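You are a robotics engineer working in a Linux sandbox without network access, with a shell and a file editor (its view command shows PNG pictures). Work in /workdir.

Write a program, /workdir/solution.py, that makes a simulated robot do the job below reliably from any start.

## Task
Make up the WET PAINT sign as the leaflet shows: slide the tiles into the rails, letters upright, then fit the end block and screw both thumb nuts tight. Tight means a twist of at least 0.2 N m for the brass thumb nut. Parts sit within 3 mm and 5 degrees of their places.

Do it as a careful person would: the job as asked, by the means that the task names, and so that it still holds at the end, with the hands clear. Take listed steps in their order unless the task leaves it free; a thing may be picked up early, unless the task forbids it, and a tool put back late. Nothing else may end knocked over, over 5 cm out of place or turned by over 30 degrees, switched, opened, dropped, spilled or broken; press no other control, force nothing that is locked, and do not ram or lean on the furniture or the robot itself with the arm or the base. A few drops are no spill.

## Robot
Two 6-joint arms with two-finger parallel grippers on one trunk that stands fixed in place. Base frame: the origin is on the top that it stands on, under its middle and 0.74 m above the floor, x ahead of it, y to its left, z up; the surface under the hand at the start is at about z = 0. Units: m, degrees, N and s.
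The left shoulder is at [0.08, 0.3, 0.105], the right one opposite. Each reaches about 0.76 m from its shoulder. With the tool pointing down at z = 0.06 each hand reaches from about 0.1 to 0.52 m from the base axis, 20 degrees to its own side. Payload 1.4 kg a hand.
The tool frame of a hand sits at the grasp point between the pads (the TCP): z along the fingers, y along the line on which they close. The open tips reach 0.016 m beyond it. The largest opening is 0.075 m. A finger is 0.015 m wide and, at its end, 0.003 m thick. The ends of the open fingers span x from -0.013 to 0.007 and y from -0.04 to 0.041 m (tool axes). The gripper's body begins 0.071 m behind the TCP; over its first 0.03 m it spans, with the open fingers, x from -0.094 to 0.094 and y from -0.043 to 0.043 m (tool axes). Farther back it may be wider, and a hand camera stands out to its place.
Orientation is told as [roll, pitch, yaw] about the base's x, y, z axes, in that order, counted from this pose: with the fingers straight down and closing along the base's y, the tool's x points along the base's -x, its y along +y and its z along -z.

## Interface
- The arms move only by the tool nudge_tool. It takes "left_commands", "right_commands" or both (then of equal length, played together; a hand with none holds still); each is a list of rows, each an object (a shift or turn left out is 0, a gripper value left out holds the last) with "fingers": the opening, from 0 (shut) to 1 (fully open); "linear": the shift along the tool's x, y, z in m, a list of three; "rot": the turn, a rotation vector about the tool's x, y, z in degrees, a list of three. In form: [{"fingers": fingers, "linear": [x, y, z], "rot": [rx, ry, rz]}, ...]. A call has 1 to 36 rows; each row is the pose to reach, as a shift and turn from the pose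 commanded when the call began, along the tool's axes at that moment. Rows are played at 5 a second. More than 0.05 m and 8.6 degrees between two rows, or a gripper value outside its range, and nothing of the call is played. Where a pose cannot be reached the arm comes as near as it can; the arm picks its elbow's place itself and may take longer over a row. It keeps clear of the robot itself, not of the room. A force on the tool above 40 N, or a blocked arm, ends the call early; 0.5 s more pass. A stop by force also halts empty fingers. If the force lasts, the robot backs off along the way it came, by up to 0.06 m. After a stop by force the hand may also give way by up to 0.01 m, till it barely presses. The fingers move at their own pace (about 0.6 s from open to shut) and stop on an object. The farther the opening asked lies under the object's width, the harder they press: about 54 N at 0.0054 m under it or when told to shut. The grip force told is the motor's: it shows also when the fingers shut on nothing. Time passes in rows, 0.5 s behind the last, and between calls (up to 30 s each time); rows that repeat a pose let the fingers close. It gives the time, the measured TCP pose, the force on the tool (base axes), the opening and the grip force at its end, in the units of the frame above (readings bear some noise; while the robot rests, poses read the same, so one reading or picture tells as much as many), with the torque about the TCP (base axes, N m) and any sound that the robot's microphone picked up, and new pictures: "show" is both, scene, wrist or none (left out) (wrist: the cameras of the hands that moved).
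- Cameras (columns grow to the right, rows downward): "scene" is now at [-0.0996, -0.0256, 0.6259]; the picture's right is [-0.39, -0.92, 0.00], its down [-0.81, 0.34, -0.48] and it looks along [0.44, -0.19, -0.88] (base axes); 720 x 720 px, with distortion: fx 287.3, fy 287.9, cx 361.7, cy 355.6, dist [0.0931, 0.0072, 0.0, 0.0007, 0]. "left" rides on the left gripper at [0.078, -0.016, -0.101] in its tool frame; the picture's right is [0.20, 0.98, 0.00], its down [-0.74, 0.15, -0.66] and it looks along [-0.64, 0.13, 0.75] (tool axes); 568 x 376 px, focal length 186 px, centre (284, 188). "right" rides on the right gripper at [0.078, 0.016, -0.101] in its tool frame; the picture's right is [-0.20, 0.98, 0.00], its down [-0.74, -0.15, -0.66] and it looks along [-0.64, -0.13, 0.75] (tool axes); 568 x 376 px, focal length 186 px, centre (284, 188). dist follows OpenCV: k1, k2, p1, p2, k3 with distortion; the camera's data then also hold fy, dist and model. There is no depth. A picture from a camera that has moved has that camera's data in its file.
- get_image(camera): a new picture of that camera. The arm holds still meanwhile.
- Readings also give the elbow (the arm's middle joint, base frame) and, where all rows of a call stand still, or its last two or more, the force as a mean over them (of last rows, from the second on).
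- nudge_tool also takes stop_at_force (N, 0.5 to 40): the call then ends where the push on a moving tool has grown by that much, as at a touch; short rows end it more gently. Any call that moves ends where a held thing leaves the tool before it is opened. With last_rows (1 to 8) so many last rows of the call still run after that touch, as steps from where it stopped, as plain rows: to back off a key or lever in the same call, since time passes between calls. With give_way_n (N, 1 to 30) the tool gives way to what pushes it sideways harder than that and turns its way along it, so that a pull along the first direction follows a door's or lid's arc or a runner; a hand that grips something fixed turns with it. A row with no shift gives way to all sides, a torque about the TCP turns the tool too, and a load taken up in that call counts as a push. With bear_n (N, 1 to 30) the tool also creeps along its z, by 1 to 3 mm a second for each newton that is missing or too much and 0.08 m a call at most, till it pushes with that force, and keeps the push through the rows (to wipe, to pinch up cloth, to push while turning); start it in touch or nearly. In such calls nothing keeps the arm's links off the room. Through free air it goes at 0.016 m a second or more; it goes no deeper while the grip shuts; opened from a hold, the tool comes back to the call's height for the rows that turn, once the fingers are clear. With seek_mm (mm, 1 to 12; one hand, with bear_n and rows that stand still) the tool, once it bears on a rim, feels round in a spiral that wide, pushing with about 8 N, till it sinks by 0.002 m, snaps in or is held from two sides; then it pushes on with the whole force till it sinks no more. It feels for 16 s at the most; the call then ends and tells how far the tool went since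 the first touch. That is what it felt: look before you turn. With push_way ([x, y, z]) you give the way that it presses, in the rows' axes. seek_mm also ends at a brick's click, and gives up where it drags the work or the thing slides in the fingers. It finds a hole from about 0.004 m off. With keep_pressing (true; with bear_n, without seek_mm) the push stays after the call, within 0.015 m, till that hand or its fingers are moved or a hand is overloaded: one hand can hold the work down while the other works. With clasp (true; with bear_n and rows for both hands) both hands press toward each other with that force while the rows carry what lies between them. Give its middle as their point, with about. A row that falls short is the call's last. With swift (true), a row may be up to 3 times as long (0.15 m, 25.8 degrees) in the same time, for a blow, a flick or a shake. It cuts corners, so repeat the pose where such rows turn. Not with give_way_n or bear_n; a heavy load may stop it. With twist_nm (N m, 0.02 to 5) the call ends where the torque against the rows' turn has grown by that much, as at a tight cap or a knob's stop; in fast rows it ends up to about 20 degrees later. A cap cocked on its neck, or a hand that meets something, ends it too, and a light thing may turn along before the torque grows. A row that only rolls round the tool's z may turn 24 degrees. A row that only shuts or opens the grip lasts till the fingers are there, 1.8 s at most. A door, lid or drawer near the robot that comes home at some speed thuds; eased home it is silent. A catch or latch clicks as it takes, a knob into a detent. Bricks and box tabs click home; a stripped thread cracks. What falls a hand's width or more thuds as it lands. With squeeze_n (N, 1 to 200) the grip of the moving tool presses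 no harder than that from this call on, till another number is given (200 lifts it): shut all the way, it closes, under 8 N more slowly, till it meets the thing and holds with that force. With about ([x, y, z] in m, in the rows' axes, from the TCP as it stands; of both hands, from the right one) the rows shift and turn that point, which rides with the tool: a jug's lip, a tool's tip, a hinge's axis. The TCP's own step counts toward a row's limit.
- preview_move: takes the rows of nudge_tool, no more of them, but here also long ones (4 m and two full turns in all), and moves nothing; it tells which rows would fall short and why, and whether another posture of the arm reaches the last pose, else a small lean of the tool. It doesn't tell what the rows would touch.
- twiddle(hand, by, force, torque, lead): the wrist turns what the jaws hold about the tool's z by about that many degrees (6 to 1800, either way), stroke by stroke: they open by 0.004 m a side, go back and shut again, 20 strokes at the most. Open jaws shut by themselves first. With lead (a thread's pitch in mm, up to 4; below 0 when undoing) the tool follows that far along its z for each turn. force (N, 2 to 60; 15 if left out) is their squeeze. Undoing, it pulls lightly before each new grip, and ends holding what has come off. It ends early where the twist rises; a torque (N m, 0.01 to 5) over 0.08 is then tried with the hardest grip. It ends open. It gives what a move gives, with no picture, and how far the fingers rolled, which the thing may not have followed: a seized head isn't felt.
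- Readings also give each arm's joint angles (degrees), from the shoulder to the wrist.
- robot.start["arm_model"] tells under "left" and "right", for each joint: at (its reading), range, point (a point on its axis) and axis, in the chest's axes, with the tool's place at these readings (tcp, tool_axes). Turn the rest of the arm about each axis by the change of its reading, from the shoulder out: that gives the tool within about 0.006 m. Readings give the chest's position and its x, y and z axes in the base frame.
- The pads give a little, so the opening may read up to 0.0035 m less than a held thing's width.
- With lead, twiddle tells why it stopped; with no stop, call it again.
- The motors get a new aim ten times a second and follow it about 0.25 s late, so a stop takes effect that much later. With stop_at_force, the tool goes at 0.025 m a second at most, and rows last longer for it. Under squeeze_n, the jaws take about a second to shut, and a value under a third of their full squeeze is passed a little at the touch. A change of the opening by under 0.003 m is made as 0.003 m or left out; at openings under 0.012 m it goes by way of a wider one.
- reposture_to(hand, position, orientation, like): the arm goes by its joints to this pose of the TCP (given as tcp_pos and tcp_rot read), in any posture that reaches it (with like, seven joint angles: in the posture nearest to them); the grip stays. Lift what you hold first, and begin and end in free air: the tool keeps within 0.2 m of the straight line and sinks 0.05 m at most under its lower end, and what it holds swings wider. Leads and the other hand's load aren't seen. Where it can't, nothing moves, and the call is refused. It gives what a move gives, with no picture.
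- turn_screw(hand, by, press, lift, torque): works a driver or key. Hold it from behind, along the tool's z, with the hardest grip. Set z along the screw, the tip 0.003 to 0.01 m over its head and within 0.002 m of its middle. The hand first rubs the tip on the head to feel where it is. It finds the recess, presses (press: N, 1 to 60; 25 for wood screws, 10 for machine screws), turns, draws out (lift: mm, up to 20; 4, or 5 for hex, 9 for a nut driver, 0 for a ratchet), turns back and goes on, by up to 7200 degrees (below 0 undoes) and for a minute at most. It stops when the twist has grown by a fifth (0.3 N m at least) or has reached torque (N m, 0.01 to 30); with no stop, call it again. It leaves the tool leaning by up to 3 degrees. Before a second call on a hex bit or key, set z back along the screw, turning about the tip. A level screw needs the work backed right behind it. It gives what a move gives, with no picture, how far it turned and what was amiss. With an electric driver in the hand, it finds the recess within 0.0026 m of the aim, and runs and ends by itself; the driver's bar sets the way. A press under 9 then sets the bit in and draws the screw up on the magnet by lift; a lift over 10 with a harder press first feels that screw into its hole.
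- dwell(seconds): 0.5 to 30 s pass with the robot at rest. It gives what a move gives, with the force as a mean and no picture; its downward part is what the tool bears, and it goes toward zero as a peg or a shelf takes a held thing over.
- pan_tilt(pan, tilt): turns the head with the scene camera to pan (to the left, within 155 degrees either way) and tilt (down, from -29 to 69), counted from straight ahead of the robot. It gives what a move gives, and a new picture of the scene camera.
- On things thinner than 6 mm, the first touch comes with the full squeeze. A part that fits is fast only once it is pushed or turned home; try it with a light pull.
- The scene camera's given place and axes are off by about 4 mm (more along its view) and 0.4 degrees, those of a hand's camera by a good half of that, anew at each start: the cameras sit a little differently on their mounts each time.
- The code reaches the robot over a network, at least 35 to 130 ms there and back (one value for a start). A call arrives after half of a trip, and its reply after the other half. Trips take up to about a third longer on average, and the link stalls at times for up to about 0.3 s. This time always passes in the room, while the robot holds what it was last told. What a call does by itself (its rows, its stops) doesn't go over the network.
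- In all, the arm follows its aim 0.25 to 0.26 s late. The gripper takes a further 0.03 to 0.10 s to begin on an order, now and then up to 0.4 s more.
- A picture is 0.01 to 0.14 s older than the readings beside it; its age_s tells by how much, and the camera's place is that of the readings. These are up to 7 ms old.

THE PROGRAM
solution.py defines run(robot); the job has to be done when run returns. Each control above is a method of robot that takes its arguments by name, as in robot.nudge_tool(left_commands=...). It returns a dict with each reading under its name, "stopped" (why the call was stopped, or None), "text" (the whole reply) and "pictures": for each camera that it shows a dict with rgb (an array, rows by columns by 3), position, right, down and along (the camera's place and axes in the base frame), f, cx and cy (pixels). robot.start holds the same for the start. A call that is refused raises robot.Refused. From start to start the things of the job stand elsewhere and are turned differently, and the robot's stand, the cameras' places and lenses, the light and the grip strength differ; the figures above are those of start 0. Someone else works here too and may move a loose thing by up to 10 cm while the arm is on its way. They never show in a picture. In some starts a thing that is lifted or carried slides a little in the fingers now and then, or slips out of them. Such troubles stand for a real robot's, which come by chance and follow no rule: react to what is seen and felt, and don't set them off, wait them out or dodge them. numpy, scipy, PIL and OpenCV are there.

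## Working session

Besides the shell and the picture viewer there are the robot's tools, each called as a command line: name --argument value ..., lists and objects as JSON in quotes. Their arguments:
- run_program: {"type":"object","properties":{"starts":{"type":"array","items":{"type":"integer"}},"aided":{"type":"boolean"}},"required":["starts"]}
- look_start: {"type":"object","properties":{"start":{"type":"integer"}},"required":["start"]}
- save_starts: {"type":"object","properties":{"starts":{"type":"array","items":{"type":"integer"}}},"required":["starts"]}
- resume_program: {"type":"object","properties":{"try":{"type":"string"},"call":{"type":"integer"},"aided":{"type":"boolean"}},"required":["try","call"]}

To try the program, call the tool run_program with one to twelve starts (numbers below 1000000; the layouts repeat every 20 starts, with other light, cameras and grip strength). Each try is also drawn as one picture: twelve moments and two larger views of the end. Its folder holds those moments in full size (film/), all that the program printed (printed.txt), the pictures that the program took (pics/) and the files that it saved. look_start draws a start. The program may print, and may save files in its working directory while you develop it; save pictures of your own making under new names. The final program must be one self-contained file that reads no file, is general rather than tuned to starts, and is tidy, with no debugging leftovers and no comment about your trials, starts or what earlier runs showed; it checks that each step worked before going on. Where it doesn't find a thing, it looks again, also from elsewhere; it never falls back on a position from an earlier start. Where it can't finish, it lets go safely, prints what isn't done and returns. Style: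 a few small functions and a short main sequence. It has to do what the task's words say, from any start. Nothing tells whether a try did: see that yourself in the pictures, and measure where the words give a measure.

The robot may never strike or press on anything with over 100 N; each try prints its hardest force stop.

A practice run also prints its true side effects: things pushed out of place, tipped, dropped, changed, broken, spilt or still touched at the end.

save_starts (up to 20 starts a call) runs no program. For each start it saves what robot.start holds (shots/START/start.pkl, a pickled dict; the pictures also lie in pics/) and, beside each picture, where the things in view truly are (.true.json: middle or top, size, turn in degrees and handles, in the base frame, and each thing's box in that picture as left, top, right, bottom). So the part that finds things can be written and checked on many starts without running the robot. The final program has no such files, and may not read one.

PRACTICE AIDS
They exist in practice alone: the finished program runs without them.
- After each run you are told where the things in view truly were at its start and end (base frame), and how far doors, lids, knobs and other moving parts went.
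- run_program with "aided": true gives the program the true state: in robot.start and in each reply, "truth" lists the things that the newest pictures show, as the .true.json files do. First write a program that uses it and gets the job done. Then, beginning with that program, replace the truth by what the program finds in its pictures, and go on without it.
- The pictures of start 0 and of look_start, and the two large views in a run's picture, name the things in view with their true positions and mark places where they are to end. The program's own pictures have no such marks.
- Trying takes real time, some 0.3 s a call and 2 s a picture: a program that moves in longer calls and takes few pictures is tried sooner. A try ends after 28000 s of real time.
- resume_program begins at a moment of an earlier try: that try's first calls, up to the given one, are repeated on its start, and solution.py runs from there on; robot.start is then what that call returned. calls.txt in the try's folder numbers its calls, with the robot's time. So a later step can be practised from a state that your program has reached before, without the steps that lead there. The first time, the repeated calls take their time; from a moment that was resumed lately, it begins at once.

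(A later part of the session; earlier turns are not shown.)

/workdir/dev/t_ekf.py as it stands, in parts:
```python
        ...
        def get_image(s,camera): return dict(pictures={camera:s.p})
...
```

resume_program --try "080_start831" --call 823 --aided true

```text
start 831: the program ran to its end; ended at 1501 s after 22 calls; force stops 0; side effects: none; picture: runs/081_start831/film.png
truly, at the start (base frame, m): railed sign board middle [0.304, -0.133, 0.019], turned -105.0 degrees; diamond tile middle [0.443, 0.147, 0.011], turned -94.0 degrees; letter w tile middle [0.414, -0.374, 0.011], turned -84.0 degrees; letter e tile middle [0.363, 0.243, 0.011], turned -94.0 degrees; letter t tile middle [0.272, 0.159, 0.011], turned -94.0 degrees; diamond tile middle [0.337, -0.459, 0.011], turned -84.0 degrees; letter p tile middle [0.278, 0.249, 0.011], turned -94.0 degrees; letter a tile middle [0.422, -0.449, 0.011], turned -84.0 degrees; letter i tile middle [0.449, 0.237, 0.011], turned -94.0 degrees; letter n tile middle [0.358, 0.153, 0.011], turned -94.0 degrees; letter t tile middle [0.329, -0.384, 0.011], turned -84.0 degrees; end block middle [0.376, -0.532, 0.01], turned -84.0 degrees; brass thumb nut middle [0.234, -0.379, 0.011], turned 81.0 degrees; tile tray middle [0.361, 0.198, 0.007], turned -94.0 degrees; end block tray middle [0.337, -0.462, 0.007], turned -84.0 degrees; wet paint sign leaflet middle [0.631, -0.107, 0.133], turned -90.0 degrees
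truly, at the end (base frame, m): railed sign board middle [0.305, -0.133, 0.019], turned -105.0 degrees; diamond tile middle [0.318, -0.227, 0.021], turned -105.0 degrees; letter w tile middle [0.352, -0.099, 0.021], turned -105.0 degrees; letter e tile middle [0.34, -0.142, 0.021], turned -105.0 degrees; letter t tile middle [0.249, -0.209, 0.021], turned -105.0 degrees; diamond tile middle [0.362, -0.056, 0.021], turned -105.0 degrees; letter p tile middle [0.293, -0.038, 0.021], turned -105.0 degrees; letter a tile middle [0.282, -0.081, 0.021], turned -105.0 degrees; letter i tile middle [0.271, -0.124, 0.021], turned -105.0 degrees; letter n tile middle [0.26, -0.166, 0.021], turned -105.0 degrees; letter t tile middle [0.33, -0.184, 0.021], turned -105.0 degrees; end block middle [0.271, -0.265, 0.02], turned -104.0 degrees; brass thumb nut middle [0.343, -0.284, 0.033], turned 119.0 degrees; brass thumb nut middle [0.199, -0.247, 0.033], turned -19.0 degrees; end block tray middle [0.337, -0.462, 0.007], turned -84.0 degrees; wet paint sign leaflet middle [0.631, -0.107, 0.133], turned -90.0 degrees
start yaw 112.3 T 0.39 w 0.0253 [('end b', -104.0, 0.014, 0), ('brass', 119.0, 0.026, 0), ('brass', -18.0, 0.026, 0)]
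[{'name': 'brass thumb nut', 'centre': [0.343, -0.284, 0.033], 'size': [0.027, 0.027, 0.014], 'yaw': 119.0, 'tilt': 0, 'foot_top_z': [0.026, 0.04]}, {'name': 'brass thumb nut', 'centre': [0.2, -0.247, 0.033], 'size': [0.027, 0.027, 0.014], 'yaw': -18.0, 'tilt': 0, 'foot_top_z': [0.026, 0.04]}]
open yaw 109.7 T 0.05 w 0.0333 [('end b', -104.0, 0.014, 0), ('brass', 119.0, 0.026, 0), ('brass', -18.0, 0.026, 0)]
dwell yaw 109.5 T 0.04 w 0.0333 [('end b', -104.0, 0.014, 0), ('brass', 119.0, 0.026, 0), ('brass', -18.0, 0.026, 0)]
shut yaw 109.1 T 0.15 w 0.0255 [('end b', -104.0, 0.014, 0), ('brass', 119.0, 0.026, 0), ('brass', -18.0, 0.026, 0)]
step yaw 109.0 T 0.21 w 0.0255 [('end b', -104.0, 0.014, 0), ('brass', 119.0, 0.026, 0), ('brass', -18.0, 0.026, 0)]
step yaw 108.6 T 0.33 w 0.0255 [('end b', -104.0, 0.014, 0), ('brass', 119.0, 0.026, 0), ('brass', -18.0, 0.026, 0)]
step yaw 107.8 T 0.35 w 0.0255 [('end b', -104.0, 0.014, 0), ('brass', 119.0, 0.026, 0), ('brass', -18.0, 0.026, 0)]
step yaw 106.4 T 0.44 w 0.0256 [('end b', -104.0, 0.014, 0), ('brass', 119.0, 0.026, 0), ('brass', -19.0, 0.026, 0)]
step yaw 104.5 T 0.41 w 0.0257 [('end b', -104.0, 0.014, 0), ('brass', 119.0, 0.026, 0), ('brass', -19.0, 0.026, 0)]
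step yaw 103.2 T 0.37 w 0.0257 [('end b', -104.0, 0.014, 0), ('brass', 119.0, 0.026, 0), ('brass', -19.0, 0.026, 0)]
open yaw 100.8 T 0.09 w 0.0327 [('end b', -104.0, 0.014, 0), ('brass', 119.0, 0.026, 0), ('brass', -19.0, 0.026, 0)]
```

```bash
cd /workdir && cat > solution.py <<'EOF'
import numpy as np
def run(robot):
    def yaws(tag, r):
        t = robot.get_image(camera='right')['truth']
        print(tag, 'yaw %.1f' % r['right_tcp_rot'][2], 'T', r['right_wrist_torque'][2], 'w', r['right_grip_width'],
              [(x['name'][:3], x['yaw']) for x in t if 'nut' in x['name'] or x['name'] == 'end block'],
              [l for l in r['text'].split('\n') if not l.startswith(('time', 'left', 'right', 'chest', 'head'))][:2])
    yaws('start', robot.start)
    for k in range(6):
        yaws('back', robot.nudge_tool(right_commands=[{'rot': [0, 0, -1.5]}] * 4))
    for k in range(16):
        yaws('step', robot.nudge_tool(right_commands=[{'rot': [0, 0, 5]}] * 4))
    yaws('open', robot.nudge_tool(right_commands=[{'fingers': 0.44}]))
EOF
```

```text
(no output)
```

resume_program --try "080_start831" --call 896 --aided true

```text
start 831: the program ran to its end; ended at 1564 s after 47 calls; force stops 0; side effects: none; picture: runs/082_start831/film.png
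truly, at the start (base frame, m): railed sign board middle [0.304, -0.133, 0.019], turned -105.0 degrees; diamond tile middle [0.443, 0.147, 0.011], turned -94.0 degrees; letter w tile middle [0.414, -0.374, 0.011], turned -84.0 degrees; letter e tile middle [0.363, 0.243, 0.011], turned -94.0 degrees; letter t tile middle [0.272, 0.159, 0.011], turned -94.0 degrees; diamond tile middle [0.337, -0.459, 0.011], turned -84.0 degrees; letter p tile middle [0.278, 0.249, 0.011], turned -94.0 degrees; letter a tile middle [0.422, -0.449, 0.011], turned -84.0 degrees; letter i tile middle [0.449, 0.237, 0.011], turned -94.0 degrees; letter n tile middle [0.358, 0.153, 0.011], turned -94.0 degrees; letter t tile middle [0.329, -0.384, 0.011], turned -84.0 degrees; end block middle [0.376, -0.532, 0.01], turned -84.0 degrees; brass thumb nut middle [0.234, -0.379, 0.011], turned 81.0 degrees; tile tray middle [0.361, 0.198, 0.007], turned -94.0 degrees; end block tray middle [0.337, -0.462, 0.007], turned -84.0 degrees; wet paint sign leaflet middle [0.631, -0.107, 0.133], turned -90.0 degrees
truly, at the end (base frame, m): railed sign board middle [0.305, -0.133, 0.019], turned -105.0 degrees; diamond tile middle [0.318, -0.227, 0.021], turned -105.0 degrees; letter w tile middle [0.352, -0.099, 0.021], turned -105.0 degrees; letter e tile middle [0.34, -0.142, 0.021], turned -105.0 degrees; letter t tile middle [0.249, -0.209, 0.021], turned -105.0 degrees; diamond tile middle [0.362, -0.056, 0.021], turned -105.0 degrees; letter p tile middle [0.293, -0.038, 0.021], turned -105.0 degrees; letter a tile middle [0.282, -0.081, 0.021], turned -105.0 degrees; letter i tile middle [0.271, -0.123, 0.021], turned -105.0 degrees; letter n tile middle [0.26, -0.166, 0.021], turned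 -105.0 degrees; letter t tile middle [0.329, -0.184, 0.021], turned -105.0 degrees; end block middle [0.271, -0.265, 0.02], turned -104.0 degrees; brass thumb nut middle [0.199, -0.247, 0.033], turned -65.0 degrees; end block tray middle [0.337, -0.462, 0.007], turned -84.0 degrees; wet paint sign leaflet middle [0.631, -0.107, 0.133], turned -90.0 degrees
start yaw 46.9 T 0.02 w 0.0257 [('end', -104.0), ('bra', 123.0), ('bra', -18.0)] []
back yaw 47.1 T -0.02 w 0.0257 [('end', -104.0), ('bra', 123.0), ('bra', -18.0)] []
back yaw 47.4 T -0.12 w 0.0257 [('end', -104.0), ('bra', 123.0), ('bra', -18.0)] []
back yaw 48.5 T -0.14 w 0.0256 [('end', -104.0), ('bra', 123.0), ('bra', -18.0)] []
back yaw 50.4 T -0.13 w 0.0256 [('end', -104.0), ('bra', 123.0), ('bra', -16.0)] []
back yaw 51.6 T -0.12 w 0.0256 [('end', -104.0), ('bra', 123.0), ('bra', -15.0)] []
back yaw 53.8 T -0.08 w 0.0256 [('end', -104.0), ('bra', 123.0), ('bra', -13.0)] []
step yaw 51.7 T 0.14 w 0.0256 [('end', -104.0), ('bra', 123.0), ('bra', -15.0)] []
step yaw 49.0 T 0.45 w 0.0256 [('end', -104.0), ('bra', 123.0), ('bra', -17.0)] []
step yaw 44.4 T 0.38 w 0.0258 [('end', -104.0), ('bra', 124.0), ('bra', -17.0)] []
step yaw 38.5 T 0.39 w 0.0258 [('end', -104.0), ('bra', 124.0), ('bra', -18.0)] []
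step yaw 32.6 T 0.13 w 0.0256 [('end', -104.0), ('bra', 124.0), ('bra', -18.0)] []
step yaw 27.1 T 0.12 w 0.0254 [('end', -104.0), ('bra', -20.0)] []
step yaw 22.4 T 0.13 w 0.0254 [('end', -104.0), ('bra', -24.0)] []
step yaw 17.4 T 0.08 w 0.0254 [('end', -104.0), ('bra', -28.0)] []
step yaw 12.6 T 0.11 w 0.0255 [('end', -104.0), ('bra', -32.0)] []
step yaw 7.6 T 0.1 w 0.0255 [('end', -104.0), ('bra', -37.0)] []
step yaw 2.3 T 0.15 w 0.0256 [('end', -104.0), ('bra', -42.0)] []
step yaw -2.7 T 0.15 w 0.0256 [('end', -104.0), ('bra', -46.0)] []
step yaw -7.7 T 0.11 w 0.0256 [('end', -104.0), ('bra', -51.0)] []
step yaw -12.6 T 0.09 w 0.0257 [('end', -104.0), ('bra', -55.0)] []
step yaw -17.6 T 0.15 w 0.0258 [('end', -104.0), ('bra', -60.0)] []
step yaw -22.6 T 0.14 w 0.0258 [('end', -104.0), ('bra', -65.0)] []
open yaw -23.9 T 0.07 w 0.0328 [('end', -104.0), ('bra', -65.0)] []
```

```bash
cd /workdir && cat > solution.py <<'EOF'
import numpy as np
def run(robot):
    def yaws(tag, r):
        t = robot.get_image(camera='right')['truth']
        print(tag, '%.0f' % r['right_tcp_rot'][2], 'T', r['right_wrist_torque'][2],
              [(x['yaw'], x['foot_top_z'][0], x['tilt']) for x in t if 'nut' in x['name'] and x['centre'][0] < .25],
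              *[l for l in r['text'].split('\n') if not l.startswith(('time', 'left', 'right', 'chest', 'head'))][:2])
    yaws('start', robot.start)
    for stroke in range(8):
        tw = []
        for k in range(12):
            r = robot.nudge_tool(right_commands=[{'rot': [0, 0, 5]}] * 4); tw.append(r['right_wrist_torque'][2])
        print(tw); yaws('stroke', r)
        robot.nudge_tool(right_commands=[{'fingers': 0.52}])
        robot.nudge_tool(right_commands=[{'rot': [0, 0, -5 * k]} for k in range(1, 13)])
        robot.nudge_tool(right_commands=[{'fingers': 0}])
    yaws('open', robot.nudge_tool(right_commands=[{'fingers': 0.44}]))
EOF
```

```text
(no output)
```

resume_program --try "080_start831" --call 896 --aided true

```text
start 831: the program ran to its end; ended at 1702 s after 131 calls; force stops 0; side effects: none; picture: runs/083_start831/film.png
truly, at the start (base frame, m): railed sign board middle [0.304, -0.133, 0.019], turned -105.0 degrees; diamond tile middle [0.443, 0.147, 0.011], turned -94.0 degrees; letter w tile middle [0.414, -0.374, 0.011], turned -84.0 degrees; letter e tile middle [0.363, 0.243, 0.011], turned -94.0 degrees; letter t tile middle [0.272, 0.159, 0.011], turned -94.0 degrees; diamond tile middle [0.337, -0.459, 0.011], turned -84.0 degrees; letter p tile middle [0.278, 0.249, 0.011], turned -94.0 degrees; letter a tile middle [0.422, -0.449, 0.011], turned -84.0 degrees; letter i tile middle [0.449, 0.237, 0.011], turned -94.0 degrees; letter n tile middle [0.358, 0.153, 0.011], turned -94.0 degrees; letter t tile middle [0.329, -0.384, 0.011], turned -84.0 degrees; end block middle [0.376, -0.532, 0.01], turned -84.0 degrees; brass thumb nut middle [0.234, -0.379, 0.011], turned 81.0 degrees; tile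 tray middle [0.361, 0.198, 0.007], turned -94.0 degrees; end block tray middle [0.337, -0.462, 0.007], turned -84.0 degrees; wet paint sign leaflet middle [0.631, -0.107, 0.133], turned -90.0 degrees
truly, at the end (base frame, m): railed sign board middle [0.305, -0.133, 0.019], turned -105.0 degrees; letter w tile middle [0.351, -0.099, 0.021], turned -105.0 degrees; letter e tile middle [0.34, -0.141, 0.021], turned -105.0 degrees; letter t tile middle [0.248, -0.208, 0.021], turned -105.0 degrees; diamond tile middle [0.362, -0.056, 0.021], turned -105.0 degrees; letter p tile middle [0.293, -0.038, 0.021], turned -105.0 degrees; letter a tile middle [0.282, -0.08, 0.021], turned -105.0 degrees; letter i tile middle [0.271, -0.123, 0.021], turned -105.0 degrees; letter n tile middle [0.259, -0.165, 0.021], turned -105.0 degrees; letter t tile middle [0.329, -0.184, 0.021], turned -105.0 degrees; end block middle [0.27, -0.265, 0.02], turned -105.0 degrees; brass thumb nut middle [0.341, -0.284, 0.033], turned 124.0 degrees; brass thumb nut middle [0.198, -0.246, 0.033], turned -173.0 degrees; end block tray middle [0.337, -0.462, 0.007], turned -84.0 degrees; wet paint sign leaflet middle [0.631, -0.107, 0.133], turned -90.0 degrees
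start 47 T 0.02 [(-18.0, 0.026, 0)]
[0.4, 0.37, 0.29, 0.1, 0.07, 0.11, 0.08, 0.13, 0.11, 0.17, 0.12, 0.11]
stroke -12 T 0.11 [(-56.0, 0.026, 0)]
[0.5, 0.57, 0.54, 0.42, 0.3, 0.19, 0.43, 0.54, 0.1, 0.14, 0.18, 0.14]
stroke -11 T 0.14 [(-75.0, 0.026, 0)]
[0.36, 0.27, 0.12, 0.26, 0.5, 0.57, 0.54, 0.12, 0.18, 0.17, 0.14, 0.12]
stroke -11 T 0.12 [(-100.0, 0.026, 0)]
[0.21, 0.22, 0.31, 0.57, 0.67, 0.49, 0.14, 0.16, 0.12, 0.21, 0.16, 0.16]
stroke -11 T 0.16 [(-125.0, 0.026, 0)]
[0.12, 0.32, 0.6, 0.64, 0.44, 0.37, 0.18, 0.17, 0.17, 0.2, 0.14, 0.21]
stroke -11 T 0.21 [(-142.0, 0.026, 0)]
[0.57, 0.51, 0.42, 0.11, 0.2, 0.39, 0.17, 0.19, 0.19, 0.22, 0.22, 0.21]
stroke -10 T 0.21 [(-170.0, 0.025, 0)]
[0.48, 0.5, 0.25, 0.19, 0.21, 0.51, 0.58, 0.47, 0.32, 0.2, 0.21, 0.21]
stroke -11 T 0.21 [(-172.0, 0.025, 0)]
[0.52, 0.52, 0.4, 0.26, 0.18, 0.47, 0.6, 0.52, 0.23, 0.16, 0.17, 0.26]
stroke -12 T 0.26 [(-175.0, 0.025, 0)]
open 47 T -0.02 [(-173.0, 0.026, 0)]
```

```bash
cd /workdir && cat > solution.py <<'EOF'
import numpy as np
def run(robot):
    def nut():
        t = robot.get_image(camera='right')['truth']
        return [x['yaw'] for x in t if 'nut' in x['name'] and x['centre'][0] < .25]
    def go(**k): return robot.nudge_tool(right_commands=[k] * 4)
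    for name, shift in (('down', [0, 0, .008]), ('none', [0, 0, 0]), ('up', [0, 0, -.008]), ('+x', [.008, 0, 0]), ('-x', [-.008, 0, 0]), ('+y', [0, .008, 0]), ('-y', [0, -.008, 0]), ('down', [0, 0, .008])):
        r = go(linear=shift); a = nut(); F = r['right_contact_force']
        back = [go(rot=[0, 0, -1.2])['right_wrist_torque'][2] for k in range(4)]; b = nut()
        fwd = [go(rot=[0, 0, 1.2])['right_wrist_torque'][2] for k in range(8)]; c = nut()
        go(rot=[0, 0, -4.8]); go(linear=[-s for s in shift])
        print(name, F, a, 'back', back, b, 'fwd', fwd, c)
    go(fingers=0.44)
EOF
```

```text
(no output)
```

resume_program --try "080_start831" --call 896 --aided true

```text
start 831: the program ran to its end; ended at 1698 s after 145 calls; force stops 0; side effects: none; picture: runs/084_start831/film.png
truly, at the start (base frame, m): railed sign board middle [0.304, -0.133, 0.019], turned -105.0 degrees; diamond tile middle [0.443, 0.147, 0.011], turned -94.0 degrees; letter w tile middle [0.414, -0.374, 0.011], turned -84.0 degrees; letter e tile middle [0.363, 0.243, 0.011], turned -94.0 degrees; letter t tile middle [0.272, 0.159, 0.011], turned -94.0 degrees; diamond tile middle [0.337, -0.459, 0.011], turned -84.0 degrees; letter p tile middle [0.278, 0.249, 0.011], turned -94.0 degrees; letter a tile middle [0.422, -0.449, 0.011], turned -84.0 degrees; letter i tile middle [0.449, 0.237, 0.011], turned -94.0 degrees; letter n tile middle [0.358, 0.153, 0.011], turned -94.0 degrees; letter t tile middle [0.329, -0.384, 0.011], turned -84.0 degrees; end block middle [0.376, -0.532, 0.01], turned -84.0 degrees; brass thumb nut middle [0.234, -0.379, 0.011], turned 81.0 degrees; tile tray middle [0.361, 0.198, 0.007], turned -94.0 degrees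; end block tray middle [0.337, -0.462, 0.007], turned -84.0 degrees; wet paint sign leaflet middle [0.631, -0.107, 0.133], turned -90.0 degrees
truly, at the end (base frame, m): railed sign board middle [0.307, -0.135, 0.019], turned -104.0 degrees; letter w tile middle [0.353, -0.1, 0.021], turned -104.0 degrees; letter e tile middle [0.342, -0.143, 0.021], turned -104.0 degrees; letter t tile middle [0.251, -0.211, 0.021], turned -104.0 degrees; diamond tile middle [0.363, -0.057, 0.021], turned -104.0 degrees; letter p tile middle [0.293, -0.04, 0.021], turned -104.0 degrees; letter a tile middle [0.283, -0.083, 0.021], turned -104.0 degrees; letter i tile middle [0.273, -0.126, 0.021], turned -104.0 degrees; letter n tile middle [0.262, -0.168, 0.021], turned -104.0 degrees; letter t tile middle [0.332, -0.186, 0.021], turned -104.0 degrees; end block middle [0.275, -0.267, 0.02], turned -104.0 degrees; brass thumb nut middle [0.346, -0.285, 0.033], turned 124.0 degrees; brass thumb nut middle [0.202, -0.25, 0.033], turned -28.0 degrees; end block tray middle [0.337, -0.462, 0.007], turned -84.0 degrees; wet paint sign leaflet middle [0.631, -0.107, 0.133], turned -90.0 degrees
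down [1.9, 3.2, 7.4] [-18.0] back [-0.01, -0.1, -0.16, -0.1] [-16.0] fwd [-0.05, 0.0, 0.13, 0.12, 0.09, 0.29, 0.31, 0.34] [-20.0]
none [-1.9, 0.5, 0.1] [-20.0] back [-0.08, -0.01, -0.09, -0.12] [-17.0] fwd [-0.01, 0.06, 0.12, 0.13, 0.12, 0.13, 0.25, 0.29] [-22.0]
up [-3.3, -2.5, -6.8] [-22.0] back [-0.09, -0.1, -0.12, -0.11] [-17.0] fwd [-0.03, 0.1, 0.11, 0.14, 0.17, 0.13, 0.27, 0.33] [-22.0]
+x [0.9, 3.7, 0.4] [-22.0] back [-0.19, -0.14, -0.15, -0.17] [-22.0] fwd [-0.14, 0.02, 0.21, 0.24, 0.33, 0.36, 0.39, 0.43] [-23.0]
-x [-4.3, -2.9, 0.5] [-23.0] back [0.0, -0.09, -0.12, -0.05] [-21.0] fwd [-0.03, 0.08, 0.09, 0.16, 0.1, 0.15, 0.15, 0.13] [-27.0]
+y [3.4, -2.6, 0.6] [-26.0] back [-0.11, -0.18, -0.25, -0.3] [-25.0] fwd [-0.18, -0.07, 0.04, 0.17, 0.29, 0.24, 0.32, 0.39] [-25.0]
-y [-4.6, 3.1, 0.3] [-26.0] back [-0.04, -0.07, -0.11, -0.11] [-24.0] fwd [-0.02, 0.04, 0.15, 0.1, 0.14, 0.13, 0.15, 0.16] [-29.0]
down [5.2, 1.7, 7.7] [-27.0] back [-0.2, -0.26, -0.35, -0.33] [-27.0] fwd [-0.19, -0.13, 0.0, 0.11, 0.14, 0.33, 0.12, 0.11] [-29.0]
```

```bash
cd /workdir && sed -n 1,200p src/b_parts.py | grep -n -i -E "hole|stud|block|nut" | head -30; for s in 830 838 823; do grep -A1 -B3 "TEST tighten" runs/080_start$s/out.txt | grep -E "^ L" | tail -1; done; for d in runs/07[126]_start*; do echo -n "${d: -3}: "; grep -E "== a thumb|wring" $d/out.txt | sed -e 's/== a thumb.*/|/; s/  wring //; s/\/0.*//' | tr '\n' ' '; echo; done
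```

```text
3:TABLE, WOOD, RAIL, BROWN, FACE, FLANK, RED, TRAY, BRASS, STEEL, HOLE, HAND = range(12)
6:DECK, RAIL_TOP, STUD_TOP, BLOCK_HEIGHT = 13.6, 20.8, 38.0, 12.0
7:STOP_X, RAIL_END, STUD_X, STUD_Y, ROW_Y, TILE_WIDTH = -111.6, 111.5, 136.5, 74.1, 36.1, 44.1
9:STOCK = list(ROWS[0][0] + ROWS[1][0]) + ["block", "nut", "nut", "back"]
13:SYMMETRY = {"back": 180, "*": 180, "I": 180, "N": 180, "block": 180, "nut": 1}
88:    return Shape(prisms + [(disc(STUD_X, s * STUD_Y, 2.8), DECK, STUD_TOP, STEEL, STEEL) for s in (-1, 1)], 4)
111:SHAPES["block"] = Shape([(box(-24.2, 24.2, -88, 88), 0, BLOCK_HEIGHT, BROWN, BROWN)]
112:                        + [(disc(0, s * STUD_Y, 3.5), BLOCK_HEIGHT, BLOCK_HEIGHT + 0.05, HOLE, HOLE) for s in (-1, 1)])
115:SHAPES["shadow"] = Shape([(box(-2.1, 2.1, -88, 88), 0, 0.05, HOLE, HOLE)])
116:SHAPES["nut"] = Shape([(disc(0, 0, 6.5), 0, 3.8, BRASS, BRASS), (disc(0, 0, 13.15, 32), 3.8, 13.8, BRASS, BRASS),
117:                       (disc(0, 0, 2.9), 13.8, 13.85, HOLE, HOLE)])
118:SHAPES["upturned nut"] = Shape([(disc(0, 0, 13.15, 32), 0, 10, BRASS, BRASS), (disc(0, 0, 6.5), 10, 13.8, BRASS, BRASS),
119:                                (disc(0, 0, 2.9), 13.8, 13.85, HOLE, HOLE)])
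120:SHAPES["standing nut"] = Shape(SHAPES["nut"].prisms + [(disc(0, 0, 2.9), -0.05, 0, HOLE, HOLE)],
 L113 c839 r [-0.3  0.2  0.  -0.   0.1 -0. ] >board:0.89
 L125 c860 r [ 0.5  0.  -0.1  0.   0.1 -0. ] >board:0.89
 L119 c1079 r [-0.1 -0.2 -0.  -0.  -0.  -0. ] >board:0.93
720: | 0.50 0.46 | 0.42 0.45 
722: | 0.42 0.43 | 0.45 0.51 
725: | 0.40 0.44 | 0.44 0.52 
729: | 0.50 0.44 | 0.51 0.45 
731: | 0.37 0.48 | 0.44 0.47 
732: | 0.48 0.44 | 0.45 0.48 
733: | 0.50 0.37 | 0.35 0.44 
735: | 0.40 0.40 | 0.60 0.42 
736: | 0.47 0.35 | 0.38 0.50 
739: | 0.44 0.66 | 0.44 0.42 
741: | 0.47 0.42 | 0.41 0.43 
743: | 0.41 0.44 | 0.52 0.44 
744: | 0.43 0.43 | 0.45 0.48 
746: | 0.41 0.45 | 0.48 0.50 
747: | 0.45 0.49 | 0.45 0.48 
748: | 0.34 0.46 | 0.46 0.46 
750: | 0.34 0.47 | 0.43 0.43 
754: | 0.47 0.46 | 0.39 0.42 
757: | 0.46 0.47 | 0.45 0.46 
758: | 0.48 0.45 | 0.59 0.45 
760: | 0.41 0.45 | 0.44 0.53 
761: | 0.38 0.39 | 0.33 0.45 
762: | 0.42 0.43 | 0.49 0.45 
763: | 0.46 0.39 | 0.34 0.52 
764: | 0.43 0.44 | 0.46 0.49 
765: | 0.32 0.41 | 0.42 0.44 
766: | 0.44 0.47 | 0.46 0.36 
767: | 0.41 0.35 | 0.41 0.41 
768: | 0.42 0.43 | 0.47 0.51 
769: | 0.41 0.44 | 0.46 0.51 
```

```bash
cd /workdir && cat > solution.py <<'EOF'
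import numpy as np
def run(robot):
    c = np.array(robot.start['right_tcp_pos'][:2])
    def nut():
        t = robot.get_image(camera='right')['truth']
        return [x['yaw'] for x in t if 'nut' in x['name'] and np.linalg.norm(x['centre'][:2] - c) < .05]
    def go(**k): return robot.nudge_tool(right_commands=[k] * 4)
    go(fingers=0.44); go(fingers=0)
    for name, shift in (('none', [0, 0, 0]), ('+x', [.008, 0, 0]), ('-x', [-.008, 0, 0]), ('+y', [0, .008, 0]), ('-y', [0, -.008, 0]), ('+x', [.008, 0, 0]), ('+y', [0, .008, 0]), ('none', [0, 0, 0])):
        r = go(linear=shift); a = nut(); F = r['right_contact_force']
        back = [go(rot=[0, 0, -1.2])['right_wrist_torque'][2] for k in range(3)]; b = nut()
        fwd = [go(rot=[0, 0, 1.2])['right_wrist_torque'][2] for k in range(7)]; d = nut()
        go(rot=[0, 0, -4.8]); go(linear=[-s for s in shift])
        print(name, F, a, 'back', back, b, 'fwd', fwd, d)
    go(fingers=0.44)
EOF
```

```text
(no output)
```

resume_program --try "080_start831" --call 823 --aided true

```text
start 831: the program ran to its end; ended at 1616 s after 131 calls; force stops 0; side effects: none; picture: runs/085_start831/film.png
truly, at the start (base frame, m): railed sign board middle [0.304, -0.133, 0.019], turned -105.0 degrees; diamond tile middle [0.443, 0.147, 0.011], turned -94.0 degrees; letter w tile middle [0.414, -0.374, 0.011], turned -84.0 degrees; letter e tile middle [0.363, 0.243, 0.011], turned -94.0 degrees; letter t tile middle [0.272, 0.159, 0.011], turned -94.0 degrees; diamond tile middle [0.337, -0.459, 0.011], turned -84.0 degrees; letter p tile middle [0.278, 0.249, 0.011], turned -94.0 degrees; letter a tile middle [0.422, -0.449, 0.011], turned -84.0 degrees; letter i tile middle [0.449, 0.237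, 0.011], turned -94.0 degrees; letter n tile middle [0.358, 0.153, 0.011], turned -94.0 degrees; letter t tile middle [0.329, -0.384, 0.011], turned -84.0 degrees; end block middle [0.376, -0.532, 0.01], turned -84.0 degrees; brass thumb nut middle [0.234, -0.379, 0.011], turned 81.0 degrees; tile tray middle [0.361, 0.198, 0.007], turned -94.0 degrees; end block tray middle [0.337, -0.462, 0.007], turned -84.0 degrees; wet paint sign leaflet middle [0.631, -0.107, 0.133], turned -90.0 degrees
truly, at the end (base frame, m): railed sign board middle [0.305, -0.134, 0.019], turned -105.0 degrees; diamond tile middle [0.318, -0.227, 0.021], turned -105.0 degrees; letter w tile middle [0.351, -0.099, 0.021], turned -105.0 degrees; letter e tile middle [0.34, -0.142, 0.021], turned -105.0 degrees; letter t tile middle [0.249, -0.209, 0.021], turned -105.0 degrees; diamond tile middle [0.362, -0.057, 0.021], turned -105.0 degrees; letter p tile middle [0.293, -0.038, 0.021], turned -105.0 degrees; letter a tile middle [0.282, -0.081, 0.021], turned -105.0 degrees; letter i tile middle [0.271, -0.124, 0.021], turned -105.0 degrees; letter n tile middle [0.26, -0.166, 0.021], turned -105.0 degrees; letter t tile middle [0.329, -0.185, 0.021], turned -105.0 degrees; end block middle [0.271, -0.266, 0.02], turned -104.0 degrees; brass thumb nut middle [0.342, -0.285, 0.033], turned 119.0 degrees; brass thumb nut middle [0.199, -0.247, 0.033], turned -24.0 degrees; end block tray middle [0.337, -0.462, 0.007], turned -84.0 degrees; wet paint sign leaflet middle [0.631, -0.107, 0.133], turned -90.0 degrees
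none [-1.9, -1.2, -0.6] [-18.0] back [0.07, -0.11, -0.04] [-18.0] fwd [0.01, 0.13, 0.2, 0.28, 0.34, 0.36, 0.47] [-19.0]
+x [-0.5, 3.6, 0.1] [-18.0] back [-0.09, 0.03, -0.11] [-18.0] fwd [0.05, 0.21, 0.25, 0.26, 0.44, 0.39, 0.42] [-19.0]
-x [1.4, -4.3, -0.3] [-20.0] back [0.11, 0.06, -0.06] [-20.0] fwd [0.1, 0.17, 0.22, 0.3, 0.32, 0.34, 0.45] [-21.0]
+y [4.5, 0.6, 0.4] [-21.0] back [-0.1, -0.06, -0.2] [-21.0] fwd [-0.08, 0.1, 0.15, 0.23, 0.35, 0.34, 0.41] [-22.0]
-y [-5.8, 1.4, 0.6] [-22.0] back [0.11, -0.03, -0.12] [-22.0] fwd [-0.04, 0.07, 0.26, 0.29, 0.36, 0.45, 0.47] [-22.0]
+x [-1.0, 3.7, -1.0] [-22.0] back [0.0, -0.06, -0.17] [-22.0] fwd [-0.01, 0.06, 0.19, 0.32, 0.36, 0.41, 0.41] [-23.0]
+y [4.8, -0.2, -0.9] [-23.0] back [-0.1, -0.24, -0.29] [-23.0] fwd [-0.07, -0.03, 0.13, 0.22, 0.4, 0.44, 0.49] [-23.0]
none [-4.6, -0.2, -0.2] [-23.0] back [-0.07, -0.17, -0.15] [-23.0] fwd [-0.12, 0.03, 0.15, 0.22, 0.3, 0.34, 0.44] [-24.0]
```

```bash
cd /workdir && cp tmp/final_v10.py solution.py; cat src/c_vision.py | sed -n 1,175p; sed -n 60,175p src/b_parts.py; ls runs/080_start831/pics | grep png | tr '\n' ' ' | tail -c 900
```

```text
# ---------------------------------------------------------------- measuring in a picture

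def features(rgb):
    """Brightness and two colour ratios, so that steps between materials hardly depend on the light."""
    g = np.log(np.asarray(rgb, np.float32) + 25)
    return np.stack([0.5 * g.mean(-1), g[..., 0] - g[..., 1], g[..., 1] - g[..., 2]], -1)


def sample(image, px):
    px = px.astype(np.float32)
    return cv2.remap(image, px[..., 0], px[..., 1], cv2.INTER_LINEAR, borderMode=cv2.BORDER_REPLICATE)


class View:
    """One picture with its camera; solids are the parts of the hand in front of it, in the camera's frame."""

    def __init__(self, picture):
        self.rgb = picture["rgb"].astype(np.float32)
        self.feat = features(cv2.GaussianBlur(self.rgb, (0, 0), 0.6))
        self.pose = frame(picture["position"])
        self.pose[:3, :3] = rotation([picture["right"], picture["down"], picture["along"]])
        self.focal = np.array([picture["f"], picture.get("fy", picture["f"])])
        self.centre = np.array([picture["cx"], picture["cy"]]) - 0.5
        self.dist = picture.get("dist", np.zeros(5))
        self.solids, self.colours = [], COLOURS.copy()

    def project(self, points):
        q = apply(inv(self.pose), points)
        xy = q[..., :2] / np.maximum(q[..., 2:], 1e-3)
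        x, y, r2 = xy[..., 0], xy[..., 1], np.minimum((xy ** 2).sum(-1), 9)
        k1, k2, p1, p2, k3 = self.dist
        skew = np.stack([2 * p1 * x * y + p2 * (r2 + 2 * x * x), p1 * (r2 + 2 * y * y) + 2 * p2 * x * y], -1)
        return (xy * (1 + r2 * (k1 + r2 * (k2 + r2 * k3)))[..., None] + skew) * self.focal + self.centre

    def inside(self, px, margin=3):
        return ((px > margin) & (px < np.array(self.rgb.shape[1::-1]) - 1 - margin)).all(-1)

    def heed_glare(self, nut):
        """Takes the colour of brass from this nut's top, if that mirrors a lamp."""
        top = apply(raised(nut.pose, nut.shape.size[2]), nut.foot(0.6, 6))
        colour = np.median(sample(self.rgb, self.project(top[None]))[0], axis=0)
        if colour[:2].min() > 200:
            self.colours[BRASS] = colour

    def contour(self, thing, scenery):
        """The thing's edge points that show here: their indices, normals and the colour step across them."""
        points = apply(thing.pose, thing.shape.points)
        index = np.flatnonzero(self.inside(self.project(points)))
        points, tangents = points[index], thing.shape.tangents[index] @ thing.pose[:3, :3].T
        rays = points - self.pose[:3, 3]
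        across = np.cross(rays, tangents)
        sine = norm(across, axis=1) / norm(rays, axis=1)
        across /= np.maximum(sine, 1e-6)[:, None] * self.focal[0]
        targets = np.vstack([points + k * across for k in (-1.2, -0.05, 0.05, 1.2)])
        bodies = [(t.pose, t.shape.solids) for t in scenery] + [(self.pose, self.solids)]
        stuff, depth = (a.reshape(4, -1) for a in cast(self.pose[:3, 3], targets, bodies))
        step = features(self.colours[stuff[3]]) - features(self.colours[stuff[0]])
        good = (stuff[0] == stuff[1]) & (stuff[2] == stuff[3]) & (stuff != HAND).all(0) & (sine > 0.25)
        good &= (abs(depth[1:3].min(0) - 1) * norm(rays, axis=1) < 2 * MM) & (norm(step, axis=1) > 0.1)
        along = self.project(points[good] + 1e-5 * tangents[good]) - self.project(points[good])
        return index[good], np.c_[-along[:, 1], along[:, 0]] / norm(along, axis=1, keepdims=True), step[good]

    def edges(self, thing, scenery, reach):
        """For each contour point the best edge within reach pixels: index, pixel, normal, strength, contrast due."""
        index, normals, step = self.contour(thing, scenery)
        if len(index) == 0:
            return index, normals, normals, np.zeros(0), np.zeros(0)
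        px, rows = self.project(apply(thing.pose, thing.shape.points[index])), np.arange(len(index))
        s = np.arange(-reach - 2, reach + 2.01, 0.5)
        grid, aside = px[:, None] + s[None, :, None] * normals[:, None], 0.8 * normals[:, None, ::-1] * [1, -1]
        feat, rgb = (sum(sample(image, grid + k * aside) for k in (-1, 0, 1)) / 3 for image in (self.feat, self.rgb))
        s, change, size = s[2:-2], feat[:, 4:] - feat[:, :-4], norm(step, axis=1, keepdims=True)
        match = np.einsum("nsc,nc->ns", change, step / size)
        score = match * np.maximum(match, 0) / (norm(change, axis=2) + 1e-6) / size
        best = (np.minimum(score, 0.6 + 0.3 * score) * np.exp(-0.4 * (s / reach) ** 2))[:, 2:-2].argmax(1) + 2
        change = rgb[:, 3:-1] - rgb[:, 1:-3]
        slope = np.einsum("nsc,nc->ns", change, change[rows, best])
        peak = np.clip(best + slope[rows[:, None], best[:, None] + np.arange(-2, 3)].argmax(1) - 2, 1, len(s) - 2)
        a, b, c = (slope[rows, peak + k] for k in (-1, 0, 1))
        offset = s[peak] + 0.5 * np.clip(0.5 * (a - c) / np.minimum(a - 2 * b + c, -1e-6), -1, 1)
        return index, px + offset[:, None] * normals, normals, score[rows, best], size[:, 0]

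    def support(self, things, scenery):
        """The share of the things' outlines that lies on edges, along the worse direction; 0 if little shows."""
        marks = [np.zeros((3, 0))]
        for thing in things:
            index, target, normals, strength, contrast = self.edges(thing, scenery, 2)
            miss = ((target - self.project(apply(thing.pose, thing.shape.points[index]))) * normals).sum(1)
            marks.append([(abs(miss) < 1.2) & (strength > 0.15), abs(thing.shape.tangents[index, 0]), contrast])
        met, along_x, contrast = np.hstack(marks)
        groups = [group for group in (along_x < 0.8, along_x > 0.6) if group.sum() >= 25] + [along_x >= 0]
        weights = np.minimum(contrast, 0.7) ** 2
        return min(np.average(met[k], weights=weights[k]) for k in groups) if len(met) >= 15 else 0


def misses(view, thing, found, scale):
    """Weighted distances from a thing's outline to the edges found, and their slopes by camera and thing twist."""
    index, target, normals, strength, _ = found
    points = apply(thing.pose, thing.shape.points[index])
    px = view.project(points)
    miss = ((target - px) * normals).sum(1)
    slope = np.stack([((view.project(points + 1e-6 * e) - px) * normals).sum(1) for e in np.eye(3)], 1) / 1e-6
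    by_camera, by_thing = (np.c_[slope, np.cross(points - T[:3, 3], slope)] for T in (view.pose, thing.pose))
    weight = np.clip(strength / 0.3, 0, 1) / (1 + (miss / scale) ** 2) / max(scale, 0.7)
    return weight * miss, weight[:, None] * np.c_[-by_camera, by_thing]


def fit(view, things, scenery, prior, reaches, expected=None, ignored=()):
    """Moves the camera and the things till the outlines lie on the edges; returns the covariance of their twists.

    prior is that covariance beforehand, the camera's first, about the expected poses (else the present ones).
    """
    movers, known = [view] + things, inv(prior)
    expected = expected or [mover.pose for mover in movers]
    for reach in reaches:
        found = {thing: view.edges(thing, scenery, reach) for thing in things if thing not in ignored}
        for scale in (reach / 2, reach / 4, max(reach / 6, 0.4)):
            H, g = known.copy(), known @ np.concatenate([twist_between(m.pose, T) for m, T in zip(movers, expected)])
            for thing in found:
                miss, J = misses(view, thing, found[thing], scale)
                rows = np.r_[:6, 6 * movers.index(thing) + np.arange(6)]
                H[np.ix_(rows, rows)] += J.T @ J
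                g[rows] += J.T @ miss
            for mover, twist in zip(movers, np.linalg.solve(H, g).reshape(-1, 6)):
                mover.pose = nudged(mover.pose, twist)
    return inv(H)


def line_up(view, things, cov):
    """Tries many camera poses within the covariance, and takes the one that lays the outlines nearest to edges."""
    marks = [np.zeros((0, 9))]
    for thing in things:
        index, normals, step = view.contour(thing, things)
        wanted = normals[:, :, None] * (step / (step ** 2).sum(1, keepdims=True))[:, None]
        marks.append(np.c_[apply(thing.pose, thing.shape.points[index]), wanted.reshape(-1, 6)])
    marks = np.vstack(marks)
    marks = marks[::len(marks) // 300 + 1]
    best, random = np.zeros((1, 6)), np.random.default_rng(0)
    for blur, share, count in ((4, 1.5, 5000), (2.5, 0.4, 60), (1.8, 0.15, 40)):
        soft = cv2.GaussianBlur(view.feat, (0, 0), blur) * blur / 2.8
        slopes = np.dstack([cv2.Sobel(soft, -1, 1, 0), cv2.Sobel(soft, -1, 0, 1)])
        twists = np.vstack(best[:, None] + share * random.multivariate_normal(np.zeros(6), cov, (len(best), count)))
        turns = Rotation.from_rotvec(twists[:, 3:]).as_matrix() @ view.pose[:3, :3]
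        q = (marks[:, :3] - view.pose[:3, 3] - twists[:, None, :3]) @ turns
        px = q[..., :2] / q[..., 2:] * view.focal + view.centre
        at = np.clip(px.round().astype(int), 0, np.array(view.rgb.shape[1::-1]) - 1)
        match = np.clip(np.einsum("rnc,nc->rn", slopes[at[..., 1], at[..., 0]], marks[:, 3:]), -0.2, 0.6)
        best = twists[np.argsort(-(match * view.inside(px)).sum(1))[:40]]
    view.pose = nudged(view.pose, best[0])


    """

    def __init__(self, prisms, step=3.0, lying=np.eye(4)):
        self.prisms, self.solids, points, tangents = prisms, [], [], []
        for outline, z0, z1, top, side in prisms:
            rings = np.broadcast_to(outline, (2, *np.shape(outline)[-2:]))
            low, high = (apply(lying, np.c_[ring, np.full(len(ring), z)] * MM) for ring, z in zip(rings, (z0, z1)))
            self.solids.append((hull_planes(np.vstack([low, high])), top, side))
            edges = list(zip(high, np.roll(high, 1, 0)))
            edges += list(zip(low, np.roll(low, 1, 0))) if z1 - z0 > 0.5 else []
            edges += list(zip(low, high)) if z1 - z0 > 3 else []
            for a, b in edges:
                count = max(1, int(norm(b - a) / MM / step))
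                points += [a + (b - a) * (k + 0.5) / count for k in range(count)]
                tangents += [(b - a) / norm(b - a)] * count
        self.points, self.tangents = np.array(points), np.array(tangents)
        self.size = np.r_[2 * abs(self.points[:, :2]).max(0), self.points[:, 2].max()]


def board_shape():
    prisms = [(box(-161, 161, -88.2, 88.2), 0, DECK, WOOD, WOOD),
              (box(-161, STOP_X, -88.2, 88.2), DECK, 24.8, BROWN, BROWN)]
    x0, x1, x2, lead = STOP_X, RAIL_END - 9.2, RAIL_END, 3.2
    for mid, out, z0, z1 in ((6.4, 65.5, DECK, 18.1), (10.5, 61.8, 18.1, RAIL_TOP)):
        rails = [[(x0, -mid), (x1, -mid), (x2, lead - mid), (x2, mid - lead), (x1, mid), (x0, mid)]]
        outer = np.array([(x0, out), (x1, out), (x2, out + lead), (x2, 88.3), (x0, 88.3)])
        rails += [outer * (1, -1), outer]
        prisms += [(rail, z0, z1, RAIL, RAIL) for rail in rails]
    return Shape(prisms + [(disc(STUD_X, s * STUD_Y, 2.8), DECK, STUD_TOP, STEEL, STEEL) for s in (-1, 1)], 4)


def tile_shape(glyph):
    return Shape([(box(-22.1, 22.1, -29.1, 29.1), 0, 3.4, FLANK, FLANK),
                  (box(-22.1, 22.1, -24.1, 24.1), 3.4, 10.6, FACE, FLANK)]
                 + [(outline, 10.6, 12.9, RED, RED) for outline in glyph], 2.5)


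def fingers_shape():
    """The fully open fingers in the tool's frame."""
    prisms, levels = [], [cut[0] for cut in FINGER_CUTS]
    for side in (-1, 1):
        rings = [box(x0, x1, side * 37.5, side * (37.5 + thick)) for _, x0, x1, thick in FINGER_CUTS]
        prisms += [(rings[k:k + 2], *levels[k:k + 2], RAIL, RAIL) for k in range(len(levels) - 1)]
    shape = Shape(prisms, 1.5)
    lengthwise = abs(shape.tangents[:, 2]) > 0.3
    shape.points, shape.tangents = shape.points[lengthwise], shape.tangents[lengthwise]
    return shape


SHAPES = {letter: tile_shape(glyph) for letter, glyph in GLYPHS.items()}
SHAPES["board"], SHAPES["fingers"], SHAPES["blank"] = board_shape(), fingers_shape(), tile_shape([])
SHAPES["block"] = Shape([(box(-24.2, 24.2, -88, 88), 0, BLOCK_HEIGHT, BROWN, BROWN)]
                        + [(disc(0, s * STUD_Y, 3.5), BLOCK_HEIGHT, BLOCK_HEIGHT + 0.05, HOLE, HOLE) for s in (-1, 1)])
SHAPES["back"] = Shape([(box(-22.1, 22.1, -24.1, 24.1), 2.3, 9.5, FLANK, FLANK),
                        (box(-22.1, 22.1, -29.1, 29.1), 9.5, 12.9, FACE, FLANK)], 2.5)
SHAPES["shadow"] = Shape([(box(-2.1, 2.1, -88, 88), 0, 0.05, HOLE, HOLE)])
SHAPES["nut"] = Shape([(disc(0, 0, 6.5), 0, 3.8, BRASS, BRASS), (disc(0, 0, 13.15, 32), 3.8, 13.8, BRASS, BRASS),
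                       (disc(0, 0, 2.9), 13.8, 13.85, HOLE, HOLE)])
SHAPES["upturned nut"] = Shape([(disc(0, 0, 13.15, 32), 0, 10, BRASS, BRASS), (disc(0, 0, 6.5), 10, 13.8, BRASS, BRASS),
                                (disc(0, 0, 2.9), 13.8, 13.85, HOLE, HOLE)])
SHAPES["standing nut"] = Shape(SHAPES["nut"].prisms + [(disc(0, 0, 2.9), -0.05, 0, HOLE, HOLE)],
                               lying=frame((0, -8.8 * MM, 13.15 * MM), roll=-90))
SHAPES["leaflet"] = Shape([([box(0, 193, -210, 210), box(134, 136, -210, 210)], 0, 265, FACE, FACE)], 8)
SHAPES["tray"] = Shape([(box(-115, 115, -140, 140), 0, 4, TRAY, TRAY)]
                       + [(box(s * 111, s * 115, -140, 140), 4, 13, TRAY, TRAY) for s in (-1, 1)]
                       + [(box(-115, 115, s * 136, s * 140), 4, 13, TRAY, TRAY) for s in (-1, 1)], 12)


class Thing:
    """A part, where it is believed to be, and the doubt that has arisen about that since it was last measured."""

    def __init__(self, kind, pose=np.eye(4)):
        self.kind, self.shape, self.pose = kind, SHAPES[kind], pose
        self.doubt = level(5, 3)

    def correct(self, twist):
        self.pose = nudged(self.pose, twist)

    def foot(self, share, count):
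        """A grid of points over this share of its underside, in its own frame."""
        steps = np.linspace(-0.5, 0.5, count)
        return np.array(list(itertools.product(steps, steps, [0]))) * self.shape.size * share


def apart(one, other):
    return norm(one.pose[:2, 3] - other.pose[:2, 3])


def joined(base, parts):
    """The shape of a thing with the parts that lie on it."""
    prisms = list(base.shape.prisms)
    for part in parts:
        T = inv(base.pose) @ part.pose
        x, y, z = T[:3, 3] / MM
        prisms += [(outline @ T[:2, :2].T + (x, y), z0 + z, z1 + z, top, side)
                   for outline, z0, z1, top, side in part.shape.prisms]
    return Shape(prisms, 4)


def cast(origin, targets, bodies):
    """Material met by the ray to each target, and at which share of the way; bodies are (pose, solids)."""
    depth, stuff = np.full(len(targets), np.inf), np.full(len(targets), TABLE)
    for T, solids in bodies:
        start, rays = apply(inv(T), origin), (targets - origin) @ T[:3, :3]
        for planes, top, side in solids:
            slope = rays @ planes[:, :3].T
            t = -(planes[:, :3] @ start + planes[:, 3]) / np.where(slope == 0, 1e-12, slope)
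            enter = np.where(slope < 0, t, -np.inf)
            near = enter.max(1)
            hit = (near < np.where(slope >= 0, t, np.inf).min(1)) & (near > 0) & (near < depth)
            depth[hit] = near[hit]
            stuff[hit] = np.where(planes[enter[hit].argmax(1), 2] > 0.9, top, side)
    return stuff, depth


def clearance(points, things):
png 695_right.png 713_right.png 723_right.png 731_right.png 733_right.png 742_right.png 744_right.png 757_right.png 766_right.png 779_right.png 787_right.png 794_right.png 803_right.png 811_right.png 818_right.png 827_right.png 835_right.png 842_right.png 850_right.png 857_right.png 875_right.png 887_right.png 892_right.png 894_right.png 897_right.png 902_right.png 904_right.png 906_right.png 908_right.png 910_right.png 912_right.png 914_right.png 916_right.png 918_right.png 920_right.png 922_right.png 924_right.png 926_right.png 928_right.png 930_right.png 932_right.png 934_right.png 938_right.png 947_right.png 949_right.png 952_right.png 957_right.png 959_right.png 961_right.png 963_right.png 965_right.png 967_right.png 969_right.png 971_right.png 973_right.png 975_right.png 977_right.png 979_right.png 981_right.png 983_right.png 985_right.png 987_right.png 989_right.png 994_right.png 
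```

```bash
cd /workdir && cmp solution.py tmp/final_v10.py && echo same && wc -l solution.py && awk 'length>120' solution.py | wc -l && grep -n "open(\|truth\|imwrite\|pickle\|np.load" solution.py; sed -n '/^def fit_nut/,$p' solution.py
```

```text
same
1662 solution.py
0
```

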